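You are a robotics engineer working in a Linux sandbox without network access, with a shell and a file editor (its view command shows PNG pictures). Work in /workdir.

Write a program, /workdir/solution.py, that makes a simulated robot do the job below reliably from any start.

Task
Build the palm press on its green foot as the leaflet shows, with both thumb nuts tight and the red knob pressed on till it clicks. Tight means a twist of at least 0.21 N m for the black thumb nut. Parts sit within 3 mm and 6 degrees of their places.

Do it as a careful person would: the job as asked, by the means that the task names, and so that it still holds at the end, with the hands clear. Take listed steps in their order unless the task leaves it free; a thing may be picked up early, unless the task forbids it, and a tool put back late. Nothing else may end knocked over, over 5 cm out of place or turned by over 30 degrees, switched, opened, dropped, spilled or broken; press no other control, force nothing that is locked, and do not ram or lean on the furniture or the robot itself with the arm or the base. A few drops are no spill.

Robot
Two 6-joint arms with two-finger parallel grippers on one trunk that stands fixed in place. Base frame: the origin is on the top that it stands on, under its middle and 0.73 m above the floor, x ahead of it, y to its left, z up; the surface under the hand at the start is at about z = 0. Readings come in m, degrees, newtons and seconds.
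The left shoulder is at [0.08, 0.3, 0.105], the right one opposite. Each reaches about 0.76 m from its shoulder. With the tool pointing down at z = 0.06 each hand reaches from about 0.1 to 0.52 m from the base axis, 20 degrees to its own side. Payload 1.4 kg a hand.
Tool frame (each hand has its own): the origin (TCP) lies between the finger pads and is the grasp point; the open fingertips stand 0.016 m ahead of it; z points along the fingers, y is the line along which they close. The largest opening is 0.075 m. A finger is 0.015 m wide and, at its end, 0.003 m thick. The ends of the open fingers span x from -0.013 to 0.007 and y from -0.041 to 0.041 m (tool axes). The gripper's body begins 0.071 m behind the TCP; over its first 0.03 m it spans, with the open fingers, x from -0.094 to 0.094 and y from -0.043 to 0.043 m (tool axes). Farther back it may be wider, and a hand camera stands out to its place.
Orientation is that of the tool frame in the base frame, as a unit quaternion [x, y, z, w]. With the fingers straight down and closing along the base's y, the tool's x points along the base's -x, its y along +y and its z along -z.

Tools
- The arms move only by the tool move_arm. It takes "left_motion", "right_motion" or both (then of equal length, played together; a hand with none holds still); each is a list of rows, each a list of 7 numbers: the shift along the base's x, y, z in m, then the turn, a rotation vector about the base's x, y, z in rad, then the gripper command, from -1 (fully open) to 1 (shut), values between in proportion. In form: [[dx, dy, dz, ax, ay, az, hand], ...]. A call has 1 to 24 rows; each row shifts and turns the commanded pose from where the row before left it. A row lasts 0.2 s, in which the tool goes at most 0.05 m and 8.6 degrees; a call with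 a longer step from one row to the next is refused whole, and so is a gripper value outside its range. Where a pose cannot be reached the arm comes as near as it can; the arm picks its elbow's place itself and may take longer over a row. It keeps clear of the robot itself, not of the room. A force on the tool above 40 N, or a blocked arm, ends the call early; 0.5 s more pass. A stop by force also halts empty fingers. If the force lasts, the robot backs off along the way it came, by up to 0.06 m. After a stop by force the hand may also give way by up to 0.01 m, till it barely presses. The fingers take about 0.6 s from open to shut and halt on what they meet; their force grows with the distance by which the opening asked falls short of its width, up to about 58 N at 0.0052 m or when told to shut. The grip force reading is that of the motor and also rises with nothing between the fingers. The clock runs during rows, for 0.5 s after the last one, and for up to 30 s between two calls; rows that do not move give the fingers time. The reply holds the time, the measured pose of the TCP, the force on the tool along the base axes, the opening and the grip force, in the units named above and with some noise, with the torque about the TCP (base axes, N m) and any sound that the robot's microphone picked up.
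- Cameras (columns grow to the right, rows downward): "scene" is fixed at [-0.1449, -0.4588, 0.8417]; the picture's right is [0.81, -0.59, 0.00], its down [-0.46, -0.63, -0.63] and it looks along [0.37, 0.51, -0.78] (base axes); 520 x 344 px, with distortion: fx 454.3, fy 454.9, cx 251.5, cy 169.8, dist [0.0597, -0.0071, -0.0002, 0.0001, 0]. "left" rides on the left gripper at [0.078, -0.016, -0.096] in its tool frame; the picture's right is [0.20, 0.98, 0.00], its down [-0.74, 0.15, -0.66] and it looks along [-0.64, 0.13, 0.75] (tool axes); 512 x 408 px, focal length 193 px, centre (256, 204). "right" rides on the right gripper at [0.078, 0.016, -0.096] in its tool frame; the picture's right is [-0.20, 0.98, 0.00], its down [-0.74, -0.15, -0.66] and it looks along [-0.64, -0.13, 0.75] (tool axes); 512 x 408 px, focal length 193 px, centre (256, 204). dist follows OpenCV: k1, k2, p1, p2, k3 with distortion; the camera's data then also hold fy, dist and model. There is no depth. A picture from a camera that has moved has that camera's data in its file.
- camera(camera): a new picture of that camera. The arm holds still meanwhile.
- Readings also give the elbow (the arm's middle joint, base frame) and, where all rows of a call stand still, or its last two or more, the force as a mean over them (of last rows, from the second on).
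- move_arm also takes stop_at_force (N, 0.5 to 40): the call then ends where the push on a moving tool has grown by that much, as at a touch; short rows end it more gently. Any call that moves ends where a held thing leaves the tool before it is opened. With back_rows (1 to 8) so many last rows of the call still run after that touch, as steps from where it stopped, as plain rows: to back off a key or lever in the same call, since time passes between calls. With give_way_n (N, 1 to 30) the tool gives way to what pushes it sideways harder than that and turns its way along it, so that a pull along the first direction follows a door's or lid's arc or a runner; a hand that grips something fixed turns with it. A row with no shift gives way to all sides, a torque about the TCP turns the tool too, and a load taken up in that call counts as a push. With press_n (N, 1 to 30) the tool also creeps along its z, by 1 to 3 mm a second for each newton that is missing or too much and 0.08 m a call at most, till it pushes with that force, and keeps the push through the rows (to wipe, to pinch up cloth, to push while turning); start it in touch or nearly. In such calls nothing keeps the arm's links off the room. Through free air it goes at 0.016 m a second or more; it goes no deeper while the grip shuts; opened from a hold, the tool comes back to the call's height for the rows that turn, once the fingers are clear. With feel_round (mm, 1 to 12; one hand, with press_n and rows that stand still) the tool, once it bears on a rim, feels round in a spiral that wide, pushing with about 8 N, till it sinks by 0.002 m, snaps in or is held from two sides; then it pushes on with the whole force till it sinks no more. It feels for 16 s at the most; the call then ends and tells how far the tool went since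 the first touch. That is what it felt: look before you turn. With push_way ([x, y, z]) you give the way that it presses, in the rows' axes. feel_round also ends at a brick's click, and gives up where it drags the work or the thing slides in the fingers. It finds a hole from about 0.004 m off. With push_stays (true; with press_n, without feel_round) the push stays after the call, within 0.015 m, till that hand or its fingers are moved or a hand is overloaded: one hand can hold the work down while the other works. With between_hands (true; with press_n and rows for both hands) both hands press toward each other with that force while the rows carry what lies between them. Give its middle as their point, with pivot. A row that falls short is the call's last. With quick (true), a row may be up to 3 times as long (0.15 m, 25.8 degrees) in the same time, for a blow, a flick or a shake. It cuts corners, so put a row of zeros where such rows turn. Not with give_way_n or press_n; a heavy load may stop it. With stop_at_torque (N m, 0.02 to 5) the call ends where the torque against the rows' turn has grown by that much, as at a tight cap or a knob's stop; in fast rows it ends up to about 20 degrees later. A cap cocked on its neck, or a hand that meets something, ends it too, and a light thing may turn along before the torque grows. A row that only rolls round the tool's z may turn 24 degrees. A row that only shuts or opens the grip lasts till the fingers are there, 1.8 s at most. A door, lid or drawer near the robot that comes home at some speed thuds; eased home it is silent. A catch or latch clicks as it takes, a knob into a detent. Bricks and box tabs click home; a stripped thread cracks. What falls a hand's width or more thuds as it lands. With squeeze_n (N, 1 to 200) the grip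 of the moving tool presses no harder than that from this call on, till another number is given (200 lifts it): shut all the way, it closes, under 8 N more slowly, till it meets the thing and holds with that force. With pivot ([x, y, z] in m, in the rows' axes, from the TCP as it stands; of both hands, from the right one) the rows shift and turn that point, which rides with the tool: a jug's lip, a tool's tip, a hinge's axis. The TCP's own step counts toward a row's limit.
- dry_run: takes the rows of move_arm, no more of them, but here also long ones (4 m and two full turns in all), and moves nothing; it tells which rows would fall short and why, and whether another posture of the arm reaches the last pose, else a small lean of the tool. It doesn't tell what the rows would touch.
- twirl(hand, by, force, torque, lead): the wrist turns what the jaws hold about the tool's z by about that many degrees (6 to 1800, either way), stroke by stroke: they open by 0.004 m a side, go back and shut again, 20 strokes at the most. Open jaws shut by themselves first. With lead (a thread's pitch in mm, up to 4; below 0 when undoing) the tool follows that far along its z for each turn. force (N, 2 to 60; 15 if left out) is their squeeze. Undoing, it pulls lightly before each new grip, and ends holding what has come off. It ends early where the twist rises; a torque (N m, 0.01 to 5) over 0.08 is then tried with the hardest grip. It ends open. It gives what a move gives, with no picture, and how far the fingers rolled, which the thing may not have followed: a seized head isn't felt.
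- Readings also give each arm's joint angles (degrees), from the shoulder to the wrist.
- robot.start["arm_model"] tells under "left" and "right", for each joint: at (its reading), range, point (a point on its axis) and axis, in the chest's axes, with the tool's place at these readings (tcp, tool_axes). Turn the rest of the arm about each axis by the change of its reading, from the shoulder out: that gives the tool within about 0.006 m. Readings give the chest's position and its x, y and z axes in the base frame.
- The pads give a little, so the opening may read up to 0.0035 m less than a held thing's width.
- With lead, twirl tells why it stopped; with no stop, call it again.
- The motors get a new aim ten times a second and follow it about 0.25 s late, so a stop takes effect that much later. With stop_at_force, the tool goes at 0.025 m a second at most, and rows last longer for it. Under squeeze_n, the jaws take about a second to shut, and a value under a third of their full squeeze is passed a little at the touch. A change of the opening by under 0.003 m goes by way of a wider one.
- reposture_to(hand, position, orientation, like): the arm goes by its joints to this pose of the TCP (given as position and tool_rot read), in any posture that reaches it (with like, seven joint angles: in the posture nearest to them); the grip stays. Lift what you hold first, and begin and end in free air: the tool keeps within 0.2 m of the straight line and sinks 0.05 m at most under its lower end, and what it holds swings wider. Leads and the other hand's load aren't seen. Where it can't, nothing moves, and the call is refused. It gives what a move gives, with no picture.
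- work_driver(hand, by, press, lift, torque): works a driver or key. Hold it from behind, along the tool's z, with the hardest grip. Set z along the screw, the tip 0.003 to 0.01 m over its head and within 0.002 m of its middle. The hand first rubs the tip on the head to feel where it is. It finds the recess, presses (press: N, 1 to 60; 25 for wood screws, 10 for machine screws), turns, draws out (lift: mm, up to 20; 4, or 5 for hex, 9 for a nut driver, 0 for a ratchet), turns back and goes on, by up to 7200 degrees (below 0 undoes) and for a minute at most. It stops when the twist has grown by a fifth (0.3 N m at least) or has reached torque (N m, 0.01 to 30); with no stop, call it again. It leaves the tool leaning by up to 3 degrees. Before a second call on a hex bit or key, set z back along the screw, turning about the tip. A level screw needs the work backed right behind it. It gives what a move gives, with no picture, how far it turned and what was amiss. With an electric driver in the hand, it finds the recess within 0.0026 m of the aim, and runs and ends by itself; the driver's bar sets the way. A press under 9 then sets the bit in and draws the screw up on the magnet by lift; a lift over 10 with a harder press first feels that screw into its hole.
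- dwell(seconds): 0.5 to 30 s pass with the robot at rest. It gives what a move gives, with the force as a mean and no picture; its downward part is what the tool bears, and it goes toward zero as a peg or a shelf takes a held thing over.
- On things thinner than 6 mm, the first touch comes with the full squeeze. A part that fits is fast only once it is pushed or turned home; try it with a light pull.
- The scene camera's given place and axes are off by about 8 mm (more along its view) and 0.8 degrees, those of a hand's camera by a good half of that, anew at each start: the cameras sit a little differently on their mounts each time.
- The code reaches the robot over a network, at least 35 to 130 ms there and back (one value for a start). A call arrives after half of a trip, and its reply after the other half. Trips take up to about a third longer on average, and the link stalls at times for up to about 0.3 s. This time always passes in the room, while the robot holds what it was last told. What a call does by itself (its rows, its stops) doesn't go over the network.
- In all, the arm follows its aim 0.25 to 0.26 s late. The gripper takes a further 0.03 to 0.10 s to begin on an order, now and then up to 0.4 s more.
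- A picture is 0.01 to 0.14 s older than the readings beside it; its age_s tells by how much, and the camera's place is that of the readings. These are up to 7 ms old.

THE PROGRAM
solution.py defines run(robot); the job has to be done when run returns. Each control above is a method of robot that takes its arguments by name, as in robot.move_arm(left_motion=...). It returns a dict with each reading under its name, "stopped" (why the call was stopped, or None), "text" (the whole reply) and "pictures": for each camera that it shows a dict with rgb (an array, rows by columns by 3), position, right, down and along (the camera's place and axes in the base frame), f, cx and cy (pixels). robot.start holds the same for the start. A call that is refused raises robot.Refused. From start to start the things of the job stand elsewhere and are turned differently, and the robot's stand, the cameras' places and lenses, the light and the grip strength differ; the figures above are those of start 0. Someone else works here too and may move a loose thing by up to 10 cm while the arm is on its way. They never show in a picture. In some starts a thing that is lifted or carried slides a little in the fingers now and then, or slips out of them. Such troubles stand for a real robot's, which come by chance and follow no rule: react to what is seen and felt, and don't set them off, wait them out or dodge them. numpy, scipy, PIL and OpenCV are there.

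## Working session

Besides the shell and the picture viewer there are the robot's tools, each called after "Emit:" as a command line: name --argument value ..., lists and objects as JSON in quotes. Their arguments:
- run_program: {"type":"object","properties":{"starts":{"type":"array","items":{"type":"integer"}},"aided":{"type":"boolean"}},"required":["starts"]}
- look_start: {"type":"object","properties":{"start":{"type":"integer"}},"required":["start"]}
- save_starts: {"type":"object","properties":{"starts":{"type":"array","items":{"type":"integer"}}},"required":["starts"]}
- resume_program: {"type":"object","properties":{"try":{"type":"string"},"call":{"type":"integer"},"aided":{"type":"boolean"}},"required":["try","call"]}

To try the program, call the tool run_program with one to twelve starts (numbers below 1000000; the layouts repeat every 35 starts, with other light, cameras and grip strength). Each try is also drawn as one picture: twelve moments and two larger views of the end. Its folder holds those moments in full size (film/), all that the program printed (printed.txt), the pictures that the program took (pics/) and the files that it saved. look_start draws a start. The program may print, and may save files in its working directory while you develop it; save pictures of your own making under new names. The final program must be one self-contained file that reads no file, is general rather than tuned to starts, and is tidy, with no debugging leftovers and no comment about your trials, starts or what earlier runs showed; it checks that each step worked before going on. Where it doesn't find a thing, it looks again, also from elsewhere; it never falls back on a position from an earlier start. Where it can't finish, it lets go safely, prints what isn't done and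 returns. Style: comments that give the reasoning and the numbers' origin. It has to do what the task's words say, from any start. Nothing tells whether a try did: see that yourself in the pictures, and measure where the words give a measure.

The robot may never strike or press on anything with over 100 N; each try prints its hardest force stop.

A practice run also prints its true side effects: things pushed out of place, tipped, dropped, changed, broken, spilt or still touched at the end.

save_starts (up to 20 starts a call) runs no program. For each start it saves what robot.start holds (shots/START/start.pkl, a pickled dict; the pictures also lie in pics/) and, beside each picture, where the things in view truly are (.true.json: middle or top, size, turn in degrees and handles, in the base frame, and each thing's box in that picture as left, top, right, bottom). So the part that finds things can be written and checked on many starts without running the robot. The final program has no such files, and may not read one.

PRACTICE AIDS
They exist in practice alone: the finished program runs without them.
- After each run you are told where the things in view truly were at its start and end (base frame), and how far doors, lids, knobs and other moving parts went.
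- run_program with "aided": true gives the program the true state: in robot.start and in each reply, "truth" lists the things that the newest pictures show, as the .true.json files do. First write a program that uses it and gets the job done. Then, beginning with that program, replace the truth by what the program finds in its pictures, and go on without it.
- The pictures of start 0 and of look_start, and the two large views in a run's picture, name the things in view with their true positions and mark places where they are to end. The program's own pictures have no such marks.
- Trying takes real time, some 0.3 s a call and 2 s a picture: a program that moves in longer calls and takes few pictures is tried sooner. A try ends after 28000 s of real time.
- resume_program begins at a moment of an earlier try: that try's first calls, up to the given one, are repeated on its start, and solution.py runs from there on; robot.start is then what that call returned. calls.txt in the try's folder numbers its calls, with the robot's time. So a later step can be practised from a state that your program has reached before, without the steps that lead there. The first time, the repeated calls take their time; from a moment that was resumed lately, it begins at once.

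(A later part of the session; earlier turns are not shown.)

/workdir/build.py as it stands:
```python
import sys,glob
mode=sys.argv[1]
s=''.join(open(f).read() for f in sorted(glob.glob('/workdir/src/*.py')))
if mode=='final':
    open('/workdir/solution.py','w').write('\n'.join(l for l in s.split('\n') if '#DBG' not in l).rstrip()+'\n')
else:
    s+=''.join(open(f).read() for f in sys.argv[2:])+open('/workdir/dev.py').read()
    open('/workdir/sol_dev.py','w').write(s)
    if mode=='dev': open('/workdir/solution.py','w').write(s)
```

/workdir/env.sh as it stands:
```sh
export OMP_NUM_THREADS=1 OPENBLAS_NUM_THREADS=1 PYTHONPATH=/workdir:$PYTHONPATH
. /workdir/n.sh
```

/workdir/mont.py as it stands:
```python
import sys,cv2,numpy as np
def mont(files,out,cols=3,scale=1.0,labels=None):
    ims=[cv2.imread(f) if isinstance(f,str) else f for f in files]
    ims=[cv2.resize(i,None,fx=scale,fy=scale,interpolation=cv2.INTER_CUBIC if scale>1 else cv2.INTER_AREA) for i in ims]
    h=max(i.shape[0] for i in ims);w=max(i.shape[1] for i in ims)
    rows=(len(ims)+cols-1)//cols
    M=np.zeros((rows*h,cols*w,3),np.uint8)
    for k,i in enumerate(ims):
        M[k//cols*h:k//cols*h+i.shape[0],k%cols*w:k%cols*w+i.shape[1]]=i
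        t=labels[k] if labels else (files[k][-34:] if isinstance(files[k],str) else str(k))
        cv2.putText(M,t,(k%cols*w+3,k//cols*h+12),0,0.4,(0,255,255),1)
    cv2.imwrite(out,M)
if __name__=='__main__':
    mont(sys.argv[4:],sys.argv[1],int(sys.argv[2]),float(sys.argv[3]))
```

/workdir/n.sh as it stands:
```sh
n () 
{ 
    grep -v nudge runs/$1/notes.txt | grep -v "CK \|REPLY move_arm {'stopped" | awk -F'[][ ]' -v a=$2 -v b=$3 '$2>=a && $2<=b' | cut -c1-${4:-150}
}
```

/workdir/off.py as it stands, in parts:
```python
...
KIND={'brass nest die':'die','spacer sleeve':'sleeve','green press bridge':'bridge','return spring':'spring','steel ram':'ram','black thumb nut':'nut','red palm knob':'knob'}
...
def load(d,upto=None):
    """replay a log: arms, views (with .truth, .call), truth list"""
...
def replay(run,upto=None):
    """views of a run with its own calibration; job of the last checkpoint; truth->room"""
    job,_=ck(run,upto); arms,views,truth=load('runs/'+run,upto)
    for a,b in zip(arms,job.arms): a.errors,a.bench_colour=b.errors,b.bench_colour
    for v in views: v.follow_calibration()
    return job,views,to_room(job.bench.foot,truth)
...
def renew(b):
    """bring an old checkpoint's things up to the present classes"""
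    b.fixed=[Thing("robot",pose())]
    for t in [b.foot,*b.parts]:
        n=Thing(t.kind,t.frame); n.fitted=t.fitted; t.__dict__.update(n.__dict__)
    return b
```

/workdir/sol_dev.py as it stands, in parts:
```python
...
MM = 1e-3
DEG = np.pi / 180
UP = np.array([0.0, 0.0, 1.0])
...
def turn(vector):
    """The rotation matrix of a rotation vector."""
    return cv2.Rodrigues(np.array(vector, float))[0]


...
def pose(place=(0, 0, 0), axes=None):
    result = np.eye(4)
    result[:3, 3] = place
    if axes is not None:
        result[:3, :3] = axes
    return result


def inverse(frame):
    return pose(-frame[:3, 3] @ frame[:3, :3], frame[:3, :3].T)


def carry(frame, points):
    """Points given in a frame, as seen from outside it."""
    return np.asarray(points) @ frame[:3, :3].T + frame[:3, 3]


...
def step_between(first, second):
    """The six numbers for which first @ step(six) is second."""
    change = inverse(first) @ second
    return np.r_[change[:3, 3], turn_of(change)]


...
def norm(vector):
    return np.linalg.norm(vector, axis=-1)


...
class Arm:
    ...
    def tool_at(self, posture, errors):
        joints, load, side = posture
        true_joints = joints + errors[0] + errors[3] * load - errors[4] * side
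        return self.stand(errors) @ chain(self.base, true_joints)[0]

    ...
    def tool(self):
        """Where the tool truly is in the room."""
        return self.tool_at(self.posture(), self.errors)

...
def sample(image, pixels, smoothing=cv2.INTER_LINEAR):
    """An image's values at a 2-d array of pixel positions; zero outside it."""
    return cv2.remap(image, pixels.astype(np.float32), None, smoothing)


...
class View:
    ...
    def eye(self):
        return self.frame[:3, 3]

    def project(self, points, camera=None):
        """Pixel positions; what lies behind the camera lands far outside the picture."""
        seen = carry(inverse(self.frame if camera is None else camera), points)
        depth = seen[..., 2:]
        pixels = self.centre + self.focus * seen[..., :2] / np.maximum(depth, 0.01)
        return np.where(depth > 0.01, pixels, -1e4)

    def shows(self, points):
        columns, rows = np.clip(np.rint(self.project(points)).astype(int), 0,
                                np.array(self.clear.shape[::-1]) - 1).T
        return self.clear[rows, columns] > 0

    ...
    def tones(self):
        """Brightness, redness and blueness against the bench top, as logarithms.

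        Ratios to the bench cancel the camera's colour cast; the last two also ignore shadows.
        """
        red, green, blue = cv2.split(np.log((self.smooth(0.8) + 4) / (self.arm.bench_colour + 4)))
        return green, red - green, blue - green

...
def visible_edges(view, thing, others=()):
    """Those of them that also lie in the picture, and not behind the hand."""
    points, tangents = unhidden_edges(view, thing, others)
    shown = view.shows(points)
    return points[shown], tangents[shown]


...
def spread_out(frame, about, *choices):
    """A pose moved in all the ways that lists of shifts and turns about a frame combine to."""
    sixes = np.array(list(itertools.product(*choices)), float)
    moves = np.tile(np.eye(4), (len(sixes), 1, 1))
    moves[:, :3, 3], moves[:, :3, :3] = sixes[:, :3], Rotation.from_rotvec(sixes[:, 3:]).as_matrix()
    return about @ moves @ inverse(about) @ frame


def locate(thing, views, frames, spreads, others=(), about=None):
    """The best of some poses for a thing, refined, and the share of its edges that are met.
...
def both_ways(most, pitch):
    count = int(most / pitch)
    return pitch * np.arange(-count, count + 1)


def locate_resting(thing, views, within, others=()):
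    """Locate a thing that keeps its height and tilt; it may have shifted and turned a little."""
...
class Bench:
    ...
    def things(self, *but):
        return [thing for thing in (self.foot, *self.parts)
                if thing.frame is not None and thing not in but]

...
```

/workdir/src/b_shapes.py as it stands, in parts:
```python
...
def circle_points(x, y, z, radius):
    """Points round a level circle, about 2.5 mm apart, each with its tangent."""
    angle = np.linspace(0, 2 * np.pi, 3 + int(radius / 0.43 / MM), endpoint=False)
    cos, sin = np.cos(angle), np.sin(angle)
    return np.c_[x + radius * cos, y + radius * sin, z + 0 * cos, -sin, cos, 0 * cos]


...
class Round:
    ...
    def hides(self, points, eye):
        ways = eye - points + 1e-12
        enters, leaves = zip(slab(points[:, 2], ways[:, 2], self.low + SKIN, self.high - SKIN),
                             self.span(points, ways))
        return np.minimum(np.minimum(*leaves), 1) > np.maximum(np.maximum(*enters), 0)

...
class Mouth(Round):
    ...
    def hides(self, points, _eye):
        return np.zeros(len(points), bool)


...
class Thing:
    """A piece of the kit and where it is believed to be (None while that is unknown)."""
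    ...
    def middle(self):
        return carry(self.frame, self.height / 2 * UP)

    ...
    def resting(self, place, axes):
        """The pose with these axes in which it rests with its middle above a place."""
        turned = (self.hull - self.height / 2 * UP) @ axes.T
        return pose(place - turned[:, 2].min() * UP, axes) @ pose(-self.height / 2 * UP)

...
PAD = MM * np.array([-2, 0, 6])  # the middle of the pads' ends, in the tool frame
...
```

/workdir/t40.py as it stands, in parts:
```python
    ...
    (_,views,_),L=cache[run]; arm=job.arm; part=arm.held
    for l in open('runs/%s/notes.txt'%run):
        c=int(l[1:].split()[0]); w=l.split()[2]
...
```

View /workdir/tmp/a.png

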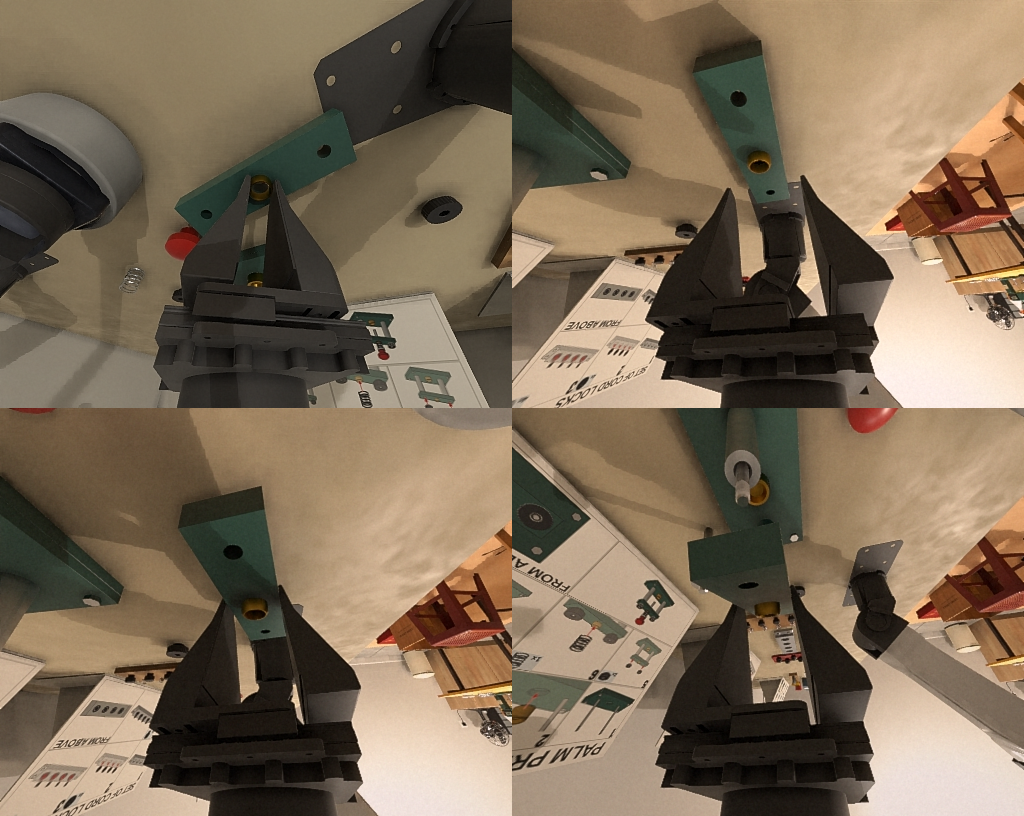

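```bash
cd /workdir && . ./env.sh && python3 build.py x && cat t35.py | cut -c1-220 && time python3 t35.py 2>&1 | tail -8 && time python3 t39.py | tail -8
```

```text
from off import *
np.set_printoptions(precision=1,suppress=True,linewidth=200)
H=pickle.load(open('tmp/H.pkl','rb')); E=collections.defaultdict(list)
MID={'die':10,'sleeve':37.5,'bridge':12,'nut':7.5,'spring':7.5,'ram':50.5,'knob':16}
for run,call,job,v,true,seat,M in H:
    arm=job.arm; part=arm.held; renew(job.bench)
    if len(sys.argv)>1 and part.kind not in sys.argv[1:]: continue
    fr,met=locate_held(part,v,arm.tool,job.bench.things(part))
    y=arm.tool[:3,1]*(1,1,0); y/=norm(y); A=np.array([np.cross(UP,y),y,UP])
    e=A@(carry(fr,MID[part.kind]*MM*UP)-true)/MM; tilt=np.arctan2(arm.in_hand[0,2],-arm.in_hand[2,2])/DEG
    E[part.kind].append(e)
    if len(sys.argv)>1: print(run,call,arm.name,round(tilt),e,round(met,2),A@fr[:3,2]/DEG)
for k,e in E.items(): e=np.array(e); print(k,len(e),np.median(e,0),1.48*np.median(abs(e-np.median(e,0)),0))
die 12 [0.5 0.1 0. ] [0.5 0.6 0.5]
sleeve 22 [-0.3  0.   0.2] [0.4 0.6 0.3]
bridge 10 [ 0.1 -0.1  0.1] [0.8 0.6 0.4]
nut 21 [ 0.  -0.2  0.1] [0.4 0.5 0.7]
spring 10 [ 0.6 -0.5  0.5] [1.  0.3 1.2]
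ram 26 [-0.5 -0.1  0.5] [0.9 0.5 0.5]
knob 18 [-0.  -0.3  0.5] [0.4 0.6 0.7]
die 12 mean x [0.8 0.4 0.4 0.5 0.6] rms x [1.1 0.7 0.7 0.8 1. ] z [ 0.  -0.2  0.2  0.6  0.9]
sleeve 22 mean x [-0.2 -0.3 -0.1 -0.1 -0.2] rms x [0.8 0.7 0.5 0.6 0.6] z [-0.4  0.   0.1  0.1  0.1]
bridge 9 mean x [0.2 0.4 0.2 0.2 0.1] rms x [0.6 0.7 0.5 0.5 0.5] z [ 0.1 -0.1 -0.1 -0.2 -0.2]
nut 19 mean x [-0.1 -0.4 -0.1 -0.1 -0.1] rms x [0.7 0.7 0.6 0.7 0.7] z [-0.1 -0.3 -0.2 -0.2 -0.2]
spring 9 mean x [-0.8  0.7 -0.5 -0.7 -0.7] rms x [2.  0.9 1.8 1.9 2. ] z [-0.7  0.6 -0.2 -0.5 -0.6]
ram 14 mean x [-0.9  0.1 -1.  -1.1 -1.1] rms x [1.4 1.6 1.8 1.9 1.9] z [-0.3  0.3  0.3  0.2  0.2]
knob 12 mean x [ 0.2 -0.3  0.2  0.2  0.2] rms x [1.1 0.6 0.9 1.  1. ] z [-0.1  0.2  0.3  0.3  0.3]
real	0m7.552s
user	0m6.745s
sys	0m0.768s

real	0m13.870s
user	0m13.227s
sys	0m0.630s
```

```bash
cd /workdir && . ./env.sh && cat > t41.py <<'E'
# sequential held estimates from the grip on, variants
from off import *
np.set_printoptions(precision=1,suppress=True,linewidth=200)
Q=pickle.load(open('tmp/Q.pkl','rb')); E=collections.defaultdict(list)
MID={'die':10,'sleeve':37.5,'bridge':12,'nut':7.5,'spring':7.5,'ram':50.5,'knob':16}
def held(part,view,tool,others,sx,sz,st,sw):
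    pads = tool @ pose(PAD)
    level = pads @ pose(axes=turn([0, np.arctan2(-tool[2, 0], -tool[2, 2]), 0]))
    swings = both_ways((15 if part.kind == "bridge" else sw) * DEG, 2 * MM / part.reach)
    frames = spread_out(part.frame, level, both_ways(4 * MM, 1.2 * MM), [0], MM * np.arange(-3, 34, 1.5), [0], swings, [0])
    return locate(part, [view], frames, [sx*MM,.3*MM,sz*MM,.3*DEG,st*DEG,.3*DEG], others, level)[0]
V=[(1.5,1.5,1.5,2.5),(1.5,1.5,1.5,0),(1.5,1.5,.5,0),(1.5,1.5,.15,0),(1.5,.4,.15,0),(1.5,.4,.5,0)]
for run,call,job,ih,vs,tools,trues in Q:
    part=job.arm.held; renew(job.bench); es=[]
    for p in V:
        h=ih
        for v,T in zip(vs,tools):
            part.frame=T@h; h=inverse(T)@held(part,v,T,job.bench.things(part),*p)
        es.append(-(carry(inverse(h),trues[-1])-MID[part.kind]*MM*UP)/MM); es[-1][1]=step_between(ih,h)[4]/DEG
    E[part.kind].append(es)
    if part.kind=='ram': print(run,call,np.array(es)[:,0],np.array(es)[:,1])
for k,e in E.items(): e=np.array(e); print(k,len(e),'mean x',e[:,:,0].mean(0),'rms x',np.sqrt((e[:,:,0]**2).mean(0)),'rms z',np.sqrt((e[:,:,2]**2).mean(0)))
E
python3 t41.py
```

```text
031_start36 526 [-1.3 -0.1  0.1 -0.2  0.1  0.2] [ 0.6 -0.6 -0.5 -0.  -0.1 -0.4]
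031_start37 520 [1.9 0.1 0.1 0.2 1.  1. ] [-4.3 -0.1 -0.1 -0.   0.   0.1]
031_start37 556 [-0.2 -0.2  0.   0.3  0.1 -0.1] [-0.6 -0.6 -0.4 -0.1 -0.1 -0.5]
031_start38 598 [0.6 0.6 0.7 0.9 0.7 0.5] [-0.3 -0.3 -0.2 -0.  -0.1 -0.3]
031_start38 657 [-0.8 -0.8 -0.8 -0.8 -0.8 -0.8] [0.7 0.8 0.3 0.  0.  0.2]
031_start38 693 [-1.1 -1.1 -1.1 -1.1 -1.1 -1.1] [-0.   0.   0.   0.  -0.  -0.1]
031_start38 736 [-0.4 -0.4 -0.3 -0.3 -0.3 -0.3] [1.  1.2 0.6 0.1 0.1 0.6]
031_start43 564 [-4.1 -1.9 -1.6 -1.5 -1.5 -1.3] [1.9 0.4 0.1 0.  0.  0.1]
031_start43 651 [-0.5 -0.5 -0.3  0.2  0.4  0.1] [-0.7 -0.7 -0.5 -0.1 -0.1 -0.4]
031_start44 682 [0.1 0.1 0.2 0.4 1.  1. ] [-0.2 -0.2 -0.1 -0.   0.   0.1]
031_start55 527 [-0.5 -0.5 -0.4 -0.1  0.3  0.2] [-0.4 -0.4 -0.3 -0.1 -0.  -0. ]
031_start57 643 [ 0.1 -0.1  0.8  0.9  0.9  0.9] [-1.6 -1.7 -0.9 -0.1 -0.1 -0.9]
031_start58 536 [0.6 0.6 0.7 0.8 1.  1. ] [-0.  -0.  -0.1 -0.   0.   0.1]
031_start66 549 [0.  0.2 0.3 0.5 0.9 0.9] [-0.5 -0.4 -0.3 -0.1  0.  -0. ]
die 12 mean x [-0.3 -0.3 -0.3 -0.3 -0.4 -0.4] rms x [0.6 0.6 0.6 0.6 0.7 0.7] rms z [1.  1.  1.  1.  1.1 1.1]
sleeve 22 mean x [0.2 0.1 0.1 0.1 0.1 0.2] rms x [0.4 0.5 0.5 0.5 0.5 0.6] rms z [0.4 0.4 0.4 0.4 0.5 0.5]
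bridge 9 mean x [-0.4 -0.4 -0.4 -0.4 -0.4 -0.4] rms x [0.6 0.6 0.6 0.6 0.6 0.6] rms z [0.5 0.5 0.5 0.5 0.5 0.5]
nut 19 mean x [0.3 0.3 0.2 0.2 0.2 0.2] rms x [0.5 0.5 0.5 0.5 0.8 0.8] rms z [0.6 0.6 0.6 0.6 0.6 0.7]
spring 9 mean x [-0.8 -0.8 -1.1 -1.1 -0.9 -1. ] rms x [1.3 1.3 1.5 1.5 1.4 1.3] rms z [1.4 1.4 1.5 1.5 1.5 1.4]
ram 14 mean x [-0.4 -0.3 -0.1  0.   0.2  0.2] rms x [1.3 0.7 0.7 0.7 0.8 0.8] rms z [0.7 0.7 0.6 0.6 0.6 0.6]
knob 12 mean x [0.  0.  0.1 0.2 0.1 0.1] rms x [0.6 0.6 0.6 0.7 0.6 0.6] rms z [1.  1.  1.  0.9 0.9 0.9]
```

```bash
cd /workdir && . ./env.sh && grep -E "die|TROUBLE" runs/031_start56/notes.txt | cut -c1-150 | head -50; python3 - <<'E'
from off import *
job,views,M=replay('031_start56',300)
import re
fs=sorted(glob.glob('runs/031_start56/dbg/*die*'))
mont('tmp/a.png',7,0.55,*fs) if False else None
print(len(fs))
E
python3 mont.py tmp/a.png 6 0.6 runs/031_start56/dbg/*die* runs/031_start40/dbg/*bridge*
```

```text
[92 129s] sighted die [0.256 0.129 0.01 ] 1.000 0.482 0.367
[92 129s] CK before die
[115 188s] grasp die 0.665 right [ 0.  0. 23.] 20.000 True
[121 199s] measure die [-0.4 -0.4  0.2] 0.427 [([0.25, 0.134, 0.01], 0)]
[126 206s] gripped die 24.700 49.900
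[128 208s] held die [ 0.   0.2  1.7  0.   0.1 -0. ] 0.420 [([0.248, 0.132, 0.034], 1)]
[130 211s] TROUBLE right arm: stopped in row 8 (right hand): the held thing left the tool; the commanded pose is now the measured one
[150 245s] sighted die [0.271 0.12  0.01 ] -1.000 0.455 0.391
[176 292s] grasp die 0.431 left [-4.  0.  4.] 137.968 [0.107 0.096 0.02 ]
[184 312s] measure die [ 0.7 -0.3 -0.2] 0.438 [([0.268, 0.126, 0.01], 0)]
[189 318s] TROUBLE the left hand does not get where it is sent
[191 321s] grasp die 0.414 left [-4.  0.  4.] 137.968 [0.107 0.096 0.02 ]
[197 337s] measure die [2.5 0.3 0. ] 0.422 [([0.268, 0.126, 0.01], 0)]
[207 351s] gripped die 25.100 49.800
[209 353s] held die [-0.6  0.   0.2 -0.  -0.3  0. ] 0.398 [([0.265, 0.129, 0.036], 1)]
[212 357s] held die [ 0.1  0.  -0.2 -0.   1.9  0. ] 0.392 [([0.099, 0.101, 0.025], 65)]
[218 364s] measure die [-3.7 -9.  -0. ] 0.294 [([0.097, 0.097, 0.013], 90)]
[218 364s] grasp die 0.707 right [-4.  0. 23.] -96.028 [ 0.266 -0.362  0.012]
[226 379s] measure die [ 0.8 -0.   0.1] 0.466 [([0.097, 0.097, 0.013], 90)]
[230 385s] gripped die 24.600 49.800
[232 387s] held die [-0.3  0.  -0.2  0.   1.2 -0. ] 0.481 [([0.097, 0.096, 0.039], 89)]
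[236 398s] held die [ 0.1 -0.   0.1  0.   0.3 -0. ] 0.437 [([0.278, -0.359, 0.028], 103)]
[242 405s] measure die [ 2.2  2.7 -0.1] 0.476 [([0.282, -0.356, 0.013], 90)]
[242 405s] grasp die 0.748 right [-4.  0. 23.] -66.005 [0.209 0.13  0.006]
[248 412s] measure die [-1.4  0.9 -0. ] 0.409 [([0.282, -0.356, 0.013], 90)]
[251 417s] gripped die 24.700 50.100
[253 418s] held die [-2.1 -0.   0.1 -0.  -0.1  0. ] 0.448 [([0.283, -0.356, 0.041], 91)]
[257 429s] held die [ 0.3  0.1 -0.1 -0.  -0.3  0. ] 0.483 [([0.203, 0.134, 0.024], 148)]
[263 436s] measure die [-4.4 -3.   0. ] 0.418 [([0.2, 0.135, 0.01], 180)]
[263 436s] grasp die 0.657 left [ 0.  0. 23.] 30.000 True
[272 452s] measure die [-1.5 -0.2 -0. ] 0.374 [([0.2, 0.135, 0.01], 180)]
[278 461s] gripped die 25.000 50.600
[280 462s] held die [ 0.5 -0.2 -0.  -0.  -0.3 -0. ] 0.337 [([0.201, 0.134, 0.04], 179)]
[284 474s] held die [-0.9 -0.1  1.2  0.  -0.3  0. ] 0.312 [([0.276, -0.042, 0.04], 180)]
[285 476s] CK hover die
[286 476s] held die [-0. -0.  2.  0.  0.  0.] 0.319 [([0.277, -0.042, 0.031], 180)]
[294 486s] tap die 0 -2.449 [-1.6, 2.0, 3.3]
[303 498s] tap die 1 -2.135 [-2.1, 2.8, 4.8]
[312 509s] tap die 2 4.054 [-1.3, 0.4, 2.3]
[313 510s] home die 0 3.918 [-2.3, -0.5, 6.1]
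[314 511s] home die 4 2.669 [-0.4, -0.6, 9.6]
[315 512s] home die 8 0.519 [-2.3, -0.4, 14.3]
[319 516s] measure die [-0.6  2.1  0.1] 0.367 []
[700 1200s] TROUBLE the spring does not seem to sit right
[833 1381s] TROUBLE the knob does not go in
20
```

View /workdir/tmp/a.png

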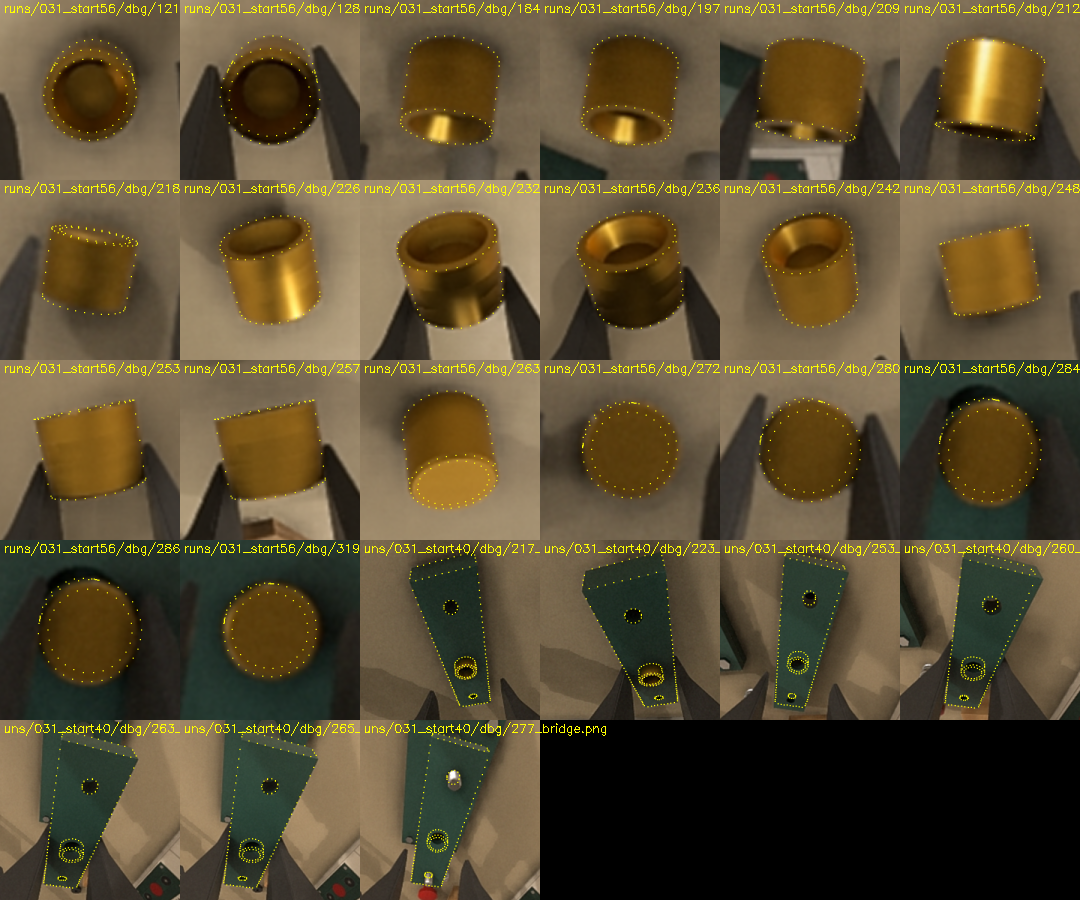

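```bash
cd /workdir && . ./env.sh && cat > t42.py <<'E'
# up/down evidence on logged views; the pose comes from the truth (tilt 0/180 only)
from off import *
np.set_printoptions(precision=2,suppress=True,linewidth=200)
def ev(t,vs,base=.2):
    fr,met=locate_resting(t,vs,8*MM); n=sum(len(visible_edges(v,Thing(t.kind,fr))[0]) for v in vs)
    return met,n,met*(n+10)-base*n
R=collections.defaultdict(list)
for run in sys.argv[1:]:
    job,views,M=replay(run); V={v.call:v for v in views}
    for l in open('runs/%s/notes.txt'%run):
        w=l.split(); c=int(w[0][1:])
        if w[2] not in('measure','sighted') or w[3] not in('die','nut','bridge') or c<100: continue
        vs=[V[c]] if w[2]=='measure' else [v for v in views if c-22<v.call<=c][-3:]
        for t in vs[-1].truth or []:
            if KIND.get(t['name'])==w[3] and t['centre'][2]<.03 and t.get('tilt',0) in(0,180):
                th=Thing(w[3]); p=carry(M,t['centre'])*(1,1,0)
                if w[2]=='measure' and norm((vs[0].arm.tool_at(vs[0].posture,vs[0].arm.errors)[:3,3]-p)[:2])>.03: continue
                r=[]
                for tilt in (t.get('tilt',0),180-t.get('tilt',0)):
                    best=None
                    for yaw in ([0] if w[3]!='bridge' else [t['turn'] if 'turn' in t else t['yaw']]):
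                      for q in ([0] if w[3]!='bridge' else [0,90]):
                        th.frame=th.resting(p,M[:3,:3]@turn((yaw+q)*DEG*UP)@turn([tilt*DEG,0,0])); e=ev(th,vs)
                        if best is None or e[0]>best[0]: best=e
                    r.append(best)
                print(run[4:],c,w[2],w[3],t.get('tilt'),np.array(r[0]),np.array(r[1]),'margin %.1f'%(r[0][2]-r[1][2]))
E
python3 t42.py 031_start{56,40,36,37,44,57,60}
```

```text
start56 115 measure nut 0 [ 0.55 71.   30.26] [  0.25 107.     8.04] margin 22.2
start56 121 measure die 0 [ 0.44 84.   24.15] [ 0.42 57.   16.51] margin 7.6
start56 150 sighted die 0 [  0.45 257.    67.44] [  0.42 176.    42.68] margin 24.8
start56 184 measure die 0 [ 0.37 87.   18.32] [ 0.38 60.   14.92] margin 3.4
start56 197 measure die 0 [ 0.43 87.   24.61] [ 0.41 60.   16.87] margin 7.7
start56 263 measure die 180 [ 0.44 60.   18.92] [ 0.4  87.   20.93] margin -2.0
start56 272 measure die 180 [ 0.43 53.   16.8 ] [ 0.37 80.   17.12] margin -0.3
start40 100 measure nut 0 [ 0.47 72.   24.51] [  0.18 109.    -0.83] margin 25.3
start40 117 measure nut 0 [ 0.51 72.   27.77] [  0.22 108.     4.02] margin 23.8
start40 125 measure die 0 [ 0.46 85.   26.98] [ 0.44 58.   18.02] margin 9.0
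start40 146 measure die 0 [ 0.39 85.   19.64] [ 0.42 58.   16.91] margin 2.7
start40 217 measure bridge 0 [  0.54 180.    67.02] [  0.26 141.    10.71] margin 56.3
start40 246 sighted bridge 180 [  0.53 504.   170.74] [  0.25 633.    33.24] margin 137.5
start40 253 measure bridge 180 [  0.6  141.    62.99] [  0.25 180.    11.53] margin 51.5
start40 285 measure nut 0 [ 0.52 72.   28.26] [  0.22 108.     4.02] margin 24.2
start40 400 measure nut 0 [ 0.51 61.   24.1 ] [ 0.27 97.    9.75] margin 14.4
start36 143 measure die 0 [ 0.37 85.   18.18] [ 0.4 57.  15.3] margin 2.9
start36 210 measure bridge 0 [  0.54 216.    78.68] [  0.32 177.    24.06] margin 54.6
start36 237 measure nut 0 [ 0.49 71.   25.65] [  0.22 108.     4.82] margin 20.8
start36 362 measure nut 0 [ 0.5  71.   26.68] [  0.24 107.     6.55] margin 20.1
start37 156 measure die 0 [ 0.41 85.   22.12] [ 0.42 58.   17.1 ] margin 5.0
start37 218 measure bridge 0 [  0.53 182.    64.87] [  0.31 141.    18.13] margin 46.7
start37 252 measure nut 0 [ 0.53 71.   28.41] [  0.21 108.     3.62] margin 24.8
start37 363 measure nut 0 [ 0.51 71.   26.98] [  0.21 107.     3.46] margin 23.5
start44 101 measure die 0 [ 0.44 85.   25.02] [ 0.41 58.   16.17] margin 8.8
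start44 135 measure die 0 [ 0.35 79.   15.33] [ 0.39 52.   13.62] margin 1.7
start44 203 measure bridge 0 [  0.5  194.    63.34] [  0.37 153.    30.29] margin 33.1
start44 221 measure bridge 0 [  0.49 175.    55.54] [  0.4  134.    30.95] margin 24.6
start44 230 measure bridge 0 [  0.52 216.    75.19] [  0.35 177.    30.13] margin 45.1
start44 251 measure bridge 0 [  0.54 216.    78.33] [  0.33 177.    26.94] margin 51.4
start44 261 measure bridge 0 [  0.49 192.    60.44] [  0.36 152.    27.77] margin 32.7
start44 287 sighted bridge 0 [  0.39 567.   109.77] [  0.3  447.    46.08] margin 63.7
start44 325 measure bridge 0 [  0.47 192.    56.23] [  0.33 150.    22.8 ] margin 33.4
start44 349 sighted bridge 0 [  0.38 564.   107.98] [  0.26 451.    31.43] margin 76.6
start44 357 measure bridge 0 [  0.52 175.    61.53] [  0.42 134.    34.04] margin 27.5
start44 373 measure bridge 0 [  0.53 160.    57.94] [  0.44 126.    34.  ] margin 23.9
start44 379 measure bridge 0 [  0.58 216.    87.28] [  0.34 177.    27.31] margin 60.0
start44 407 measure nut 0 [ 0.53 71.   28.56] [  0.23 107.     5.61] margin 22.9
start44 524 measure nut 0 [ 0.54 71.   29.72] [  0.26 108.     8.54] margin 21.2
start57 111 measure nut 0 [ 0.51 71.   27.3 ] [  0.26 107.     8.55] margin 18.8
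start57 117 measure die 0 [ 0.41 87.   22.45] [ 0.46 60.   19.97] margin 2.5
start57 133 measure die 0 [ 0.42 87.   23.32] [ 0.42 60.   17.51] margin 5.8
start57 142 measure die 0 [ 0.47 80.   26.16] [ 0.41 53.   15.49] margin 10.7
start57 169 measure die 0 [ 0.43 78.   22.43] [ 0.48 51.   18.83] margin 3.6
start57 232 measure bridge 0 [  0.52 181.    63.72] [  0.28 141.    14.4 ] margin 49.3
start57 266 measure nut 0 [ 0.55 71.   30.48] [  0.2 108.    2.5] margin 28.0
start57 297 sighted nut 0 [ 0.4  79.   20.15] [  0.27 105.    10.5 ] margin 9.6
start57 297 sighted nut 180 [  0.36 325.    55.83] [  0.32 216.    29.06] margin 26.8
start57 303 measure nut 0 [ 0.48 72.   24.96] [  0.24 109.     6.99] margin 18.0
start57 434 measure nut 180 [ 0.34 96.   17.05] [ 0.43 60.   18.42] margin -1.4
start60 110 measure die 0 [ 0.44 87.   25.52] [ 0.43 60.   17.78] margin 7.7
start60 126 measure die 0 [ 0.48 87.   28.83] [ 0.44 60.   19.14] margin 9.7
start60 132 measure die 0 [ 0.44 84.   24.8 ] [ 0.43 57.   17.61] margin 7.2
start60 154 measure die 0 [ 0.36 85.   16.98] [ 0.39 58.   14.83] margin 2.2
```

```bash
cd /workdir && . ./env.sh && grep -E "nut|TROUBLE" runs/031_start57/notes.txt | cut -c1-170 | head -50; python3 mont.py tmp/a.png 6 0.6 runs/031_start57/dbg/*nut*
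```

```text
[91 129s] sighted nut [0.455 0.322 0.006] 1.000 0.504 0.457
[91 129s] sighted nut [0.323 0.004 0.007] 1.000 0.477 0.417
[91 129s] grasp nut 0.732 left [ 0.  0. 15.] 0.000 [ 0.105  0.1   -0.   ]
[97 166s] measure nut [-1.2 -0.2  0. ] 0.391 [([0.317, 0.01, 0.008], 0)]
[100 171s] gripped nut 28.100 52.600
[102 172s] held nut [ 1.1 -0.1 -1.2 -0.  -0.6 -0. ] 0.428 [([0.316, 0.011, 0.036], 1)]
[105 178s] held nut [-0.  -0.   0.1  0.  -0.  -0. ] 0.455 [([0.097, 0.105, 0.021], 1)]
[111 185s] measure nut [-0.4  1.   0.1] 0.516 [([0.098, 0.105, 0.008], 0)]
[257 393s] CK before nut
[257 393s] grasp nut 0.958 right [ 0.  0. 15.] -20.000 True
[266 405s] measure nut [0.7 1.1 0.3] 0.545 [([0.098, 0.105, 0.008], 0)]
[274 416s] gripped nut 28.800 53.300
[276 418s] held nut [-0.7  0.3  0.1  0.  -0.8 -0. ] 0.423 [([0.097, 0.105, 0.039], 0)]
[278 421s] TROUBLE right arm: stopped in row 8 (right hand): the held thing left the tool; the commanded pose is now the measured one
[297 451s] sighted nut [0.108 0.148 0.008] -1.000 0.367 0.522
[297 451s] grasp nut 0.955 left [ 0.  0. 15.] -10.000 True
[303 465s] measure nut [-0.7  0.7 -0. ] 0.480 [([0.444, 0.33, 0.008], 0)]
[314 480s] gripped nut 28.600 53.500
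[316 482s] held nut [ 0.9 -0.  -1.3  0.  -0.2 -0. ] 0.446 [([0.44, 0.33, 0.038], 2)]
[320 489s] held nut [-0.2 -0.   0.2  0.  -0.1 -0. ] 0.404 [([0.277, 0.057, 0.148], 1)]
[321 491s] CK hover nut
[322 491s] held nut [-0.  -0.1  0.1  0.  -0.1 -0. ] 0.399 [([0.279, 0.06, 0.139], 2)]
[326 497s] tap nut 0 7.065 [-0.8, 2.8, 0.0]
[327 498s] home nut 0 -0.858 [2.1, -3.3, 1.4]
[331 502s] measure nut [-1.  -0.2 -0.1] 0.389 [([0.28, 0.06, 0.124], 0)]
[426 726s] CK before nut
[426 726s] grasp nut 0.352 left [-4.  0. -0.] -143.984 [ 0.12  -0.078  0.018]
[434 751s] measure nut [-1.1 -0.6 -0. ] 0.361 [([0.1, 0.152, 0.008], 180)]
[438 757s] gripped nut 27.900 52.400
[440 759s] held nut [ 1.6 -0.2 -1.6  0.   0.6 -0. ] 0.308 [([0.101, 0.151, 0.04], 179)]
[445 776s] held nut [ 0.3 -0.   0.5 -0.  -0.1 -0. ] 0.349 [([0.12, -0.08, 0.03], 104)]
[451 783s] measure nut [-3.2  2.5  0.3] 0.441 [([0.115, -0.077, 0.015], 90)]
[451 783s] grasp nut 0.316 left [-4.  0. 15.] -90.012 True
[457 790s] measure nut [-0.7  2.1  0. ] 0.429 [([0.115, -0.077, 0.015], 90)]
[462 798s] gripped nut 28.100 53.000
[464 799s] held nut [-1.  -0.  -1.1 -0.1  0.4 -0. ] 0.411 [([0.115, -0.076, 0.048], 90)]
[468 807s] held nut [ 1.   0.   0.7 -0.  -0.2  0. ] 0.359 [([0.281, 0.164, 0.141], 3)]
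[469 809s] CK hover nut
[470 809s] held nut [ 0.5 -0.   0.4 -0.   0.2 -0. ] 0.378 [([0.28, 0.162, 0.14], 2)]
[478 820s] tap nut 0 5.608 [-0.2, 2.0, 0.7]
[479 821s] home nut 0 5.481 [2.6, -2.2, 4.2]
[480 822s] home nut 4 -0.425 [2.2, -1.7, 5.1]
[484 827s] measure nut [-1.7 -3.8  0. ] 0.412 [([0.28, 0.16, 0.124], 0)]
[484 827s] TROUBLE the nut does not seem to sit right
[499 851s] sighted nut [0.288 0.154 0.124] 1.000 0.272 0.400
[663 1159s] TROUBLE the ram does not seem to sit right
```

View /workdir/tmp/a.png

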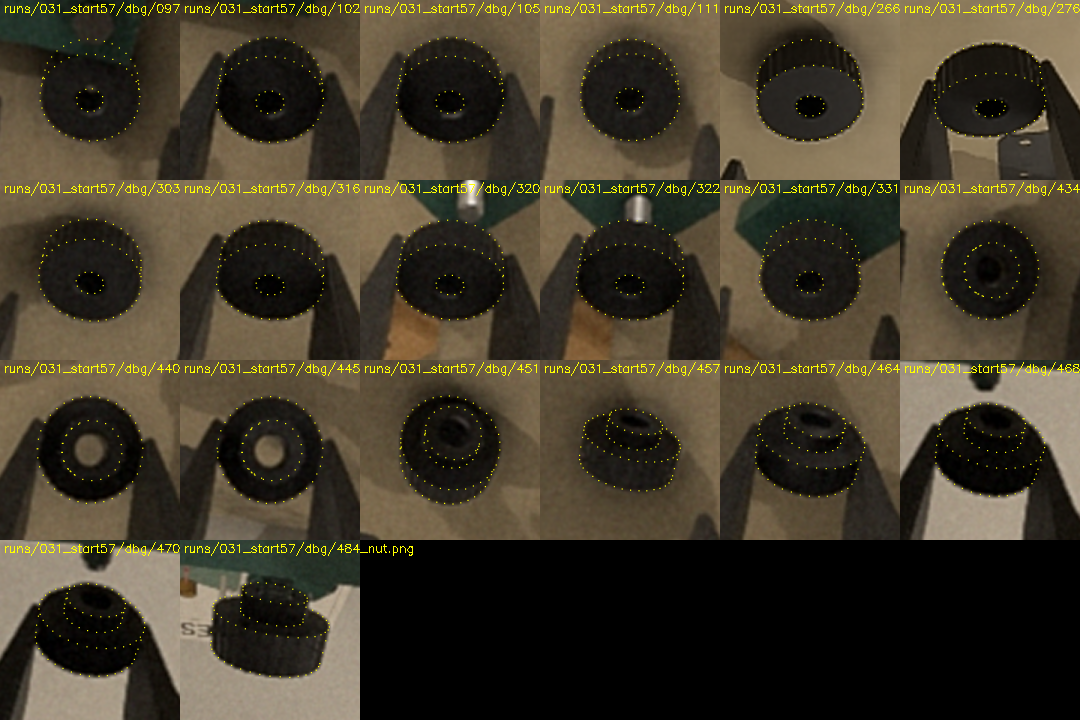

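```bash
cd /workdir && . ./env.sh && cat > t43.py <<'E'
from off import *
np.set_printoptions(precision=2,suppress=True,linewidth=200)
R=[]
for run in sys.argv[1:]:
    job,views,M=replay(run)
    for v in views:
        for t in v.truth or []:
            if KIND.get(t['name'])=='die' and t['centre'][2]<.015 and t.get('tilt',0) in(0,180):
                th=Thing('die'); th.frame=th.resting(carry(M,t['centre'])*(1,1,0),np.eye(3))
                d=norm(v.eye-th.middle)
                if d>.33 or not v.shows(th.middle[None]).all(): continue
                th.frame,met=locate_resting(th,[v],6*MM)
                r=[]
                for rs in ((3,6,9),(4,7,10)):
                    P=carry(th.frame,np.vstack([circle_points(0,0,.0195,q*MM)[:,:3] for q in rs]))
                    r.append(sample(v.tones()[0],v.project(P)[None]).std())
                if met<.3 or not v.shows(P).all() or job.bench.foot.hides(P,v.eye).any(): continue
                R.append((t.get('tilt',0),d,(v.eye-th.middle)[2]/d,*r))
R=np.array(R); print(R[R[:,0]>90]); U=R[R[:,0]<90]
for lo,hi in((0,.2),(.2,.26),(.26,.33)):
    u=U[(U[:,1]>lo)&(U[:,1]<hi)]; print(lo,hi,len(u),np.percentile(u[:,3],[0,5,25,50]),np.percentile(u[:,4],[0,5,25,50]))
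E
python3 t43.py 031_start{56,40,36,37,44,57,60,38,43,55,58,66}
```

```text
[[180.     0.13   0.61   0.01   0.01]
 [180.     0.16   0.99   0.02   0.02]]
0 0.2 22 [0.18 0.23 0.27 0.29] [0.15 0.16 0.22 0.25]
0.2 0.26 9 [0.15 0.16 0.2  0.22] [0.15 0.16 0.18 0.19]
0.26 0.33 45 [0.11 0.12 0.14 0.18] [0.11 0.13 0.16 0.19]
```

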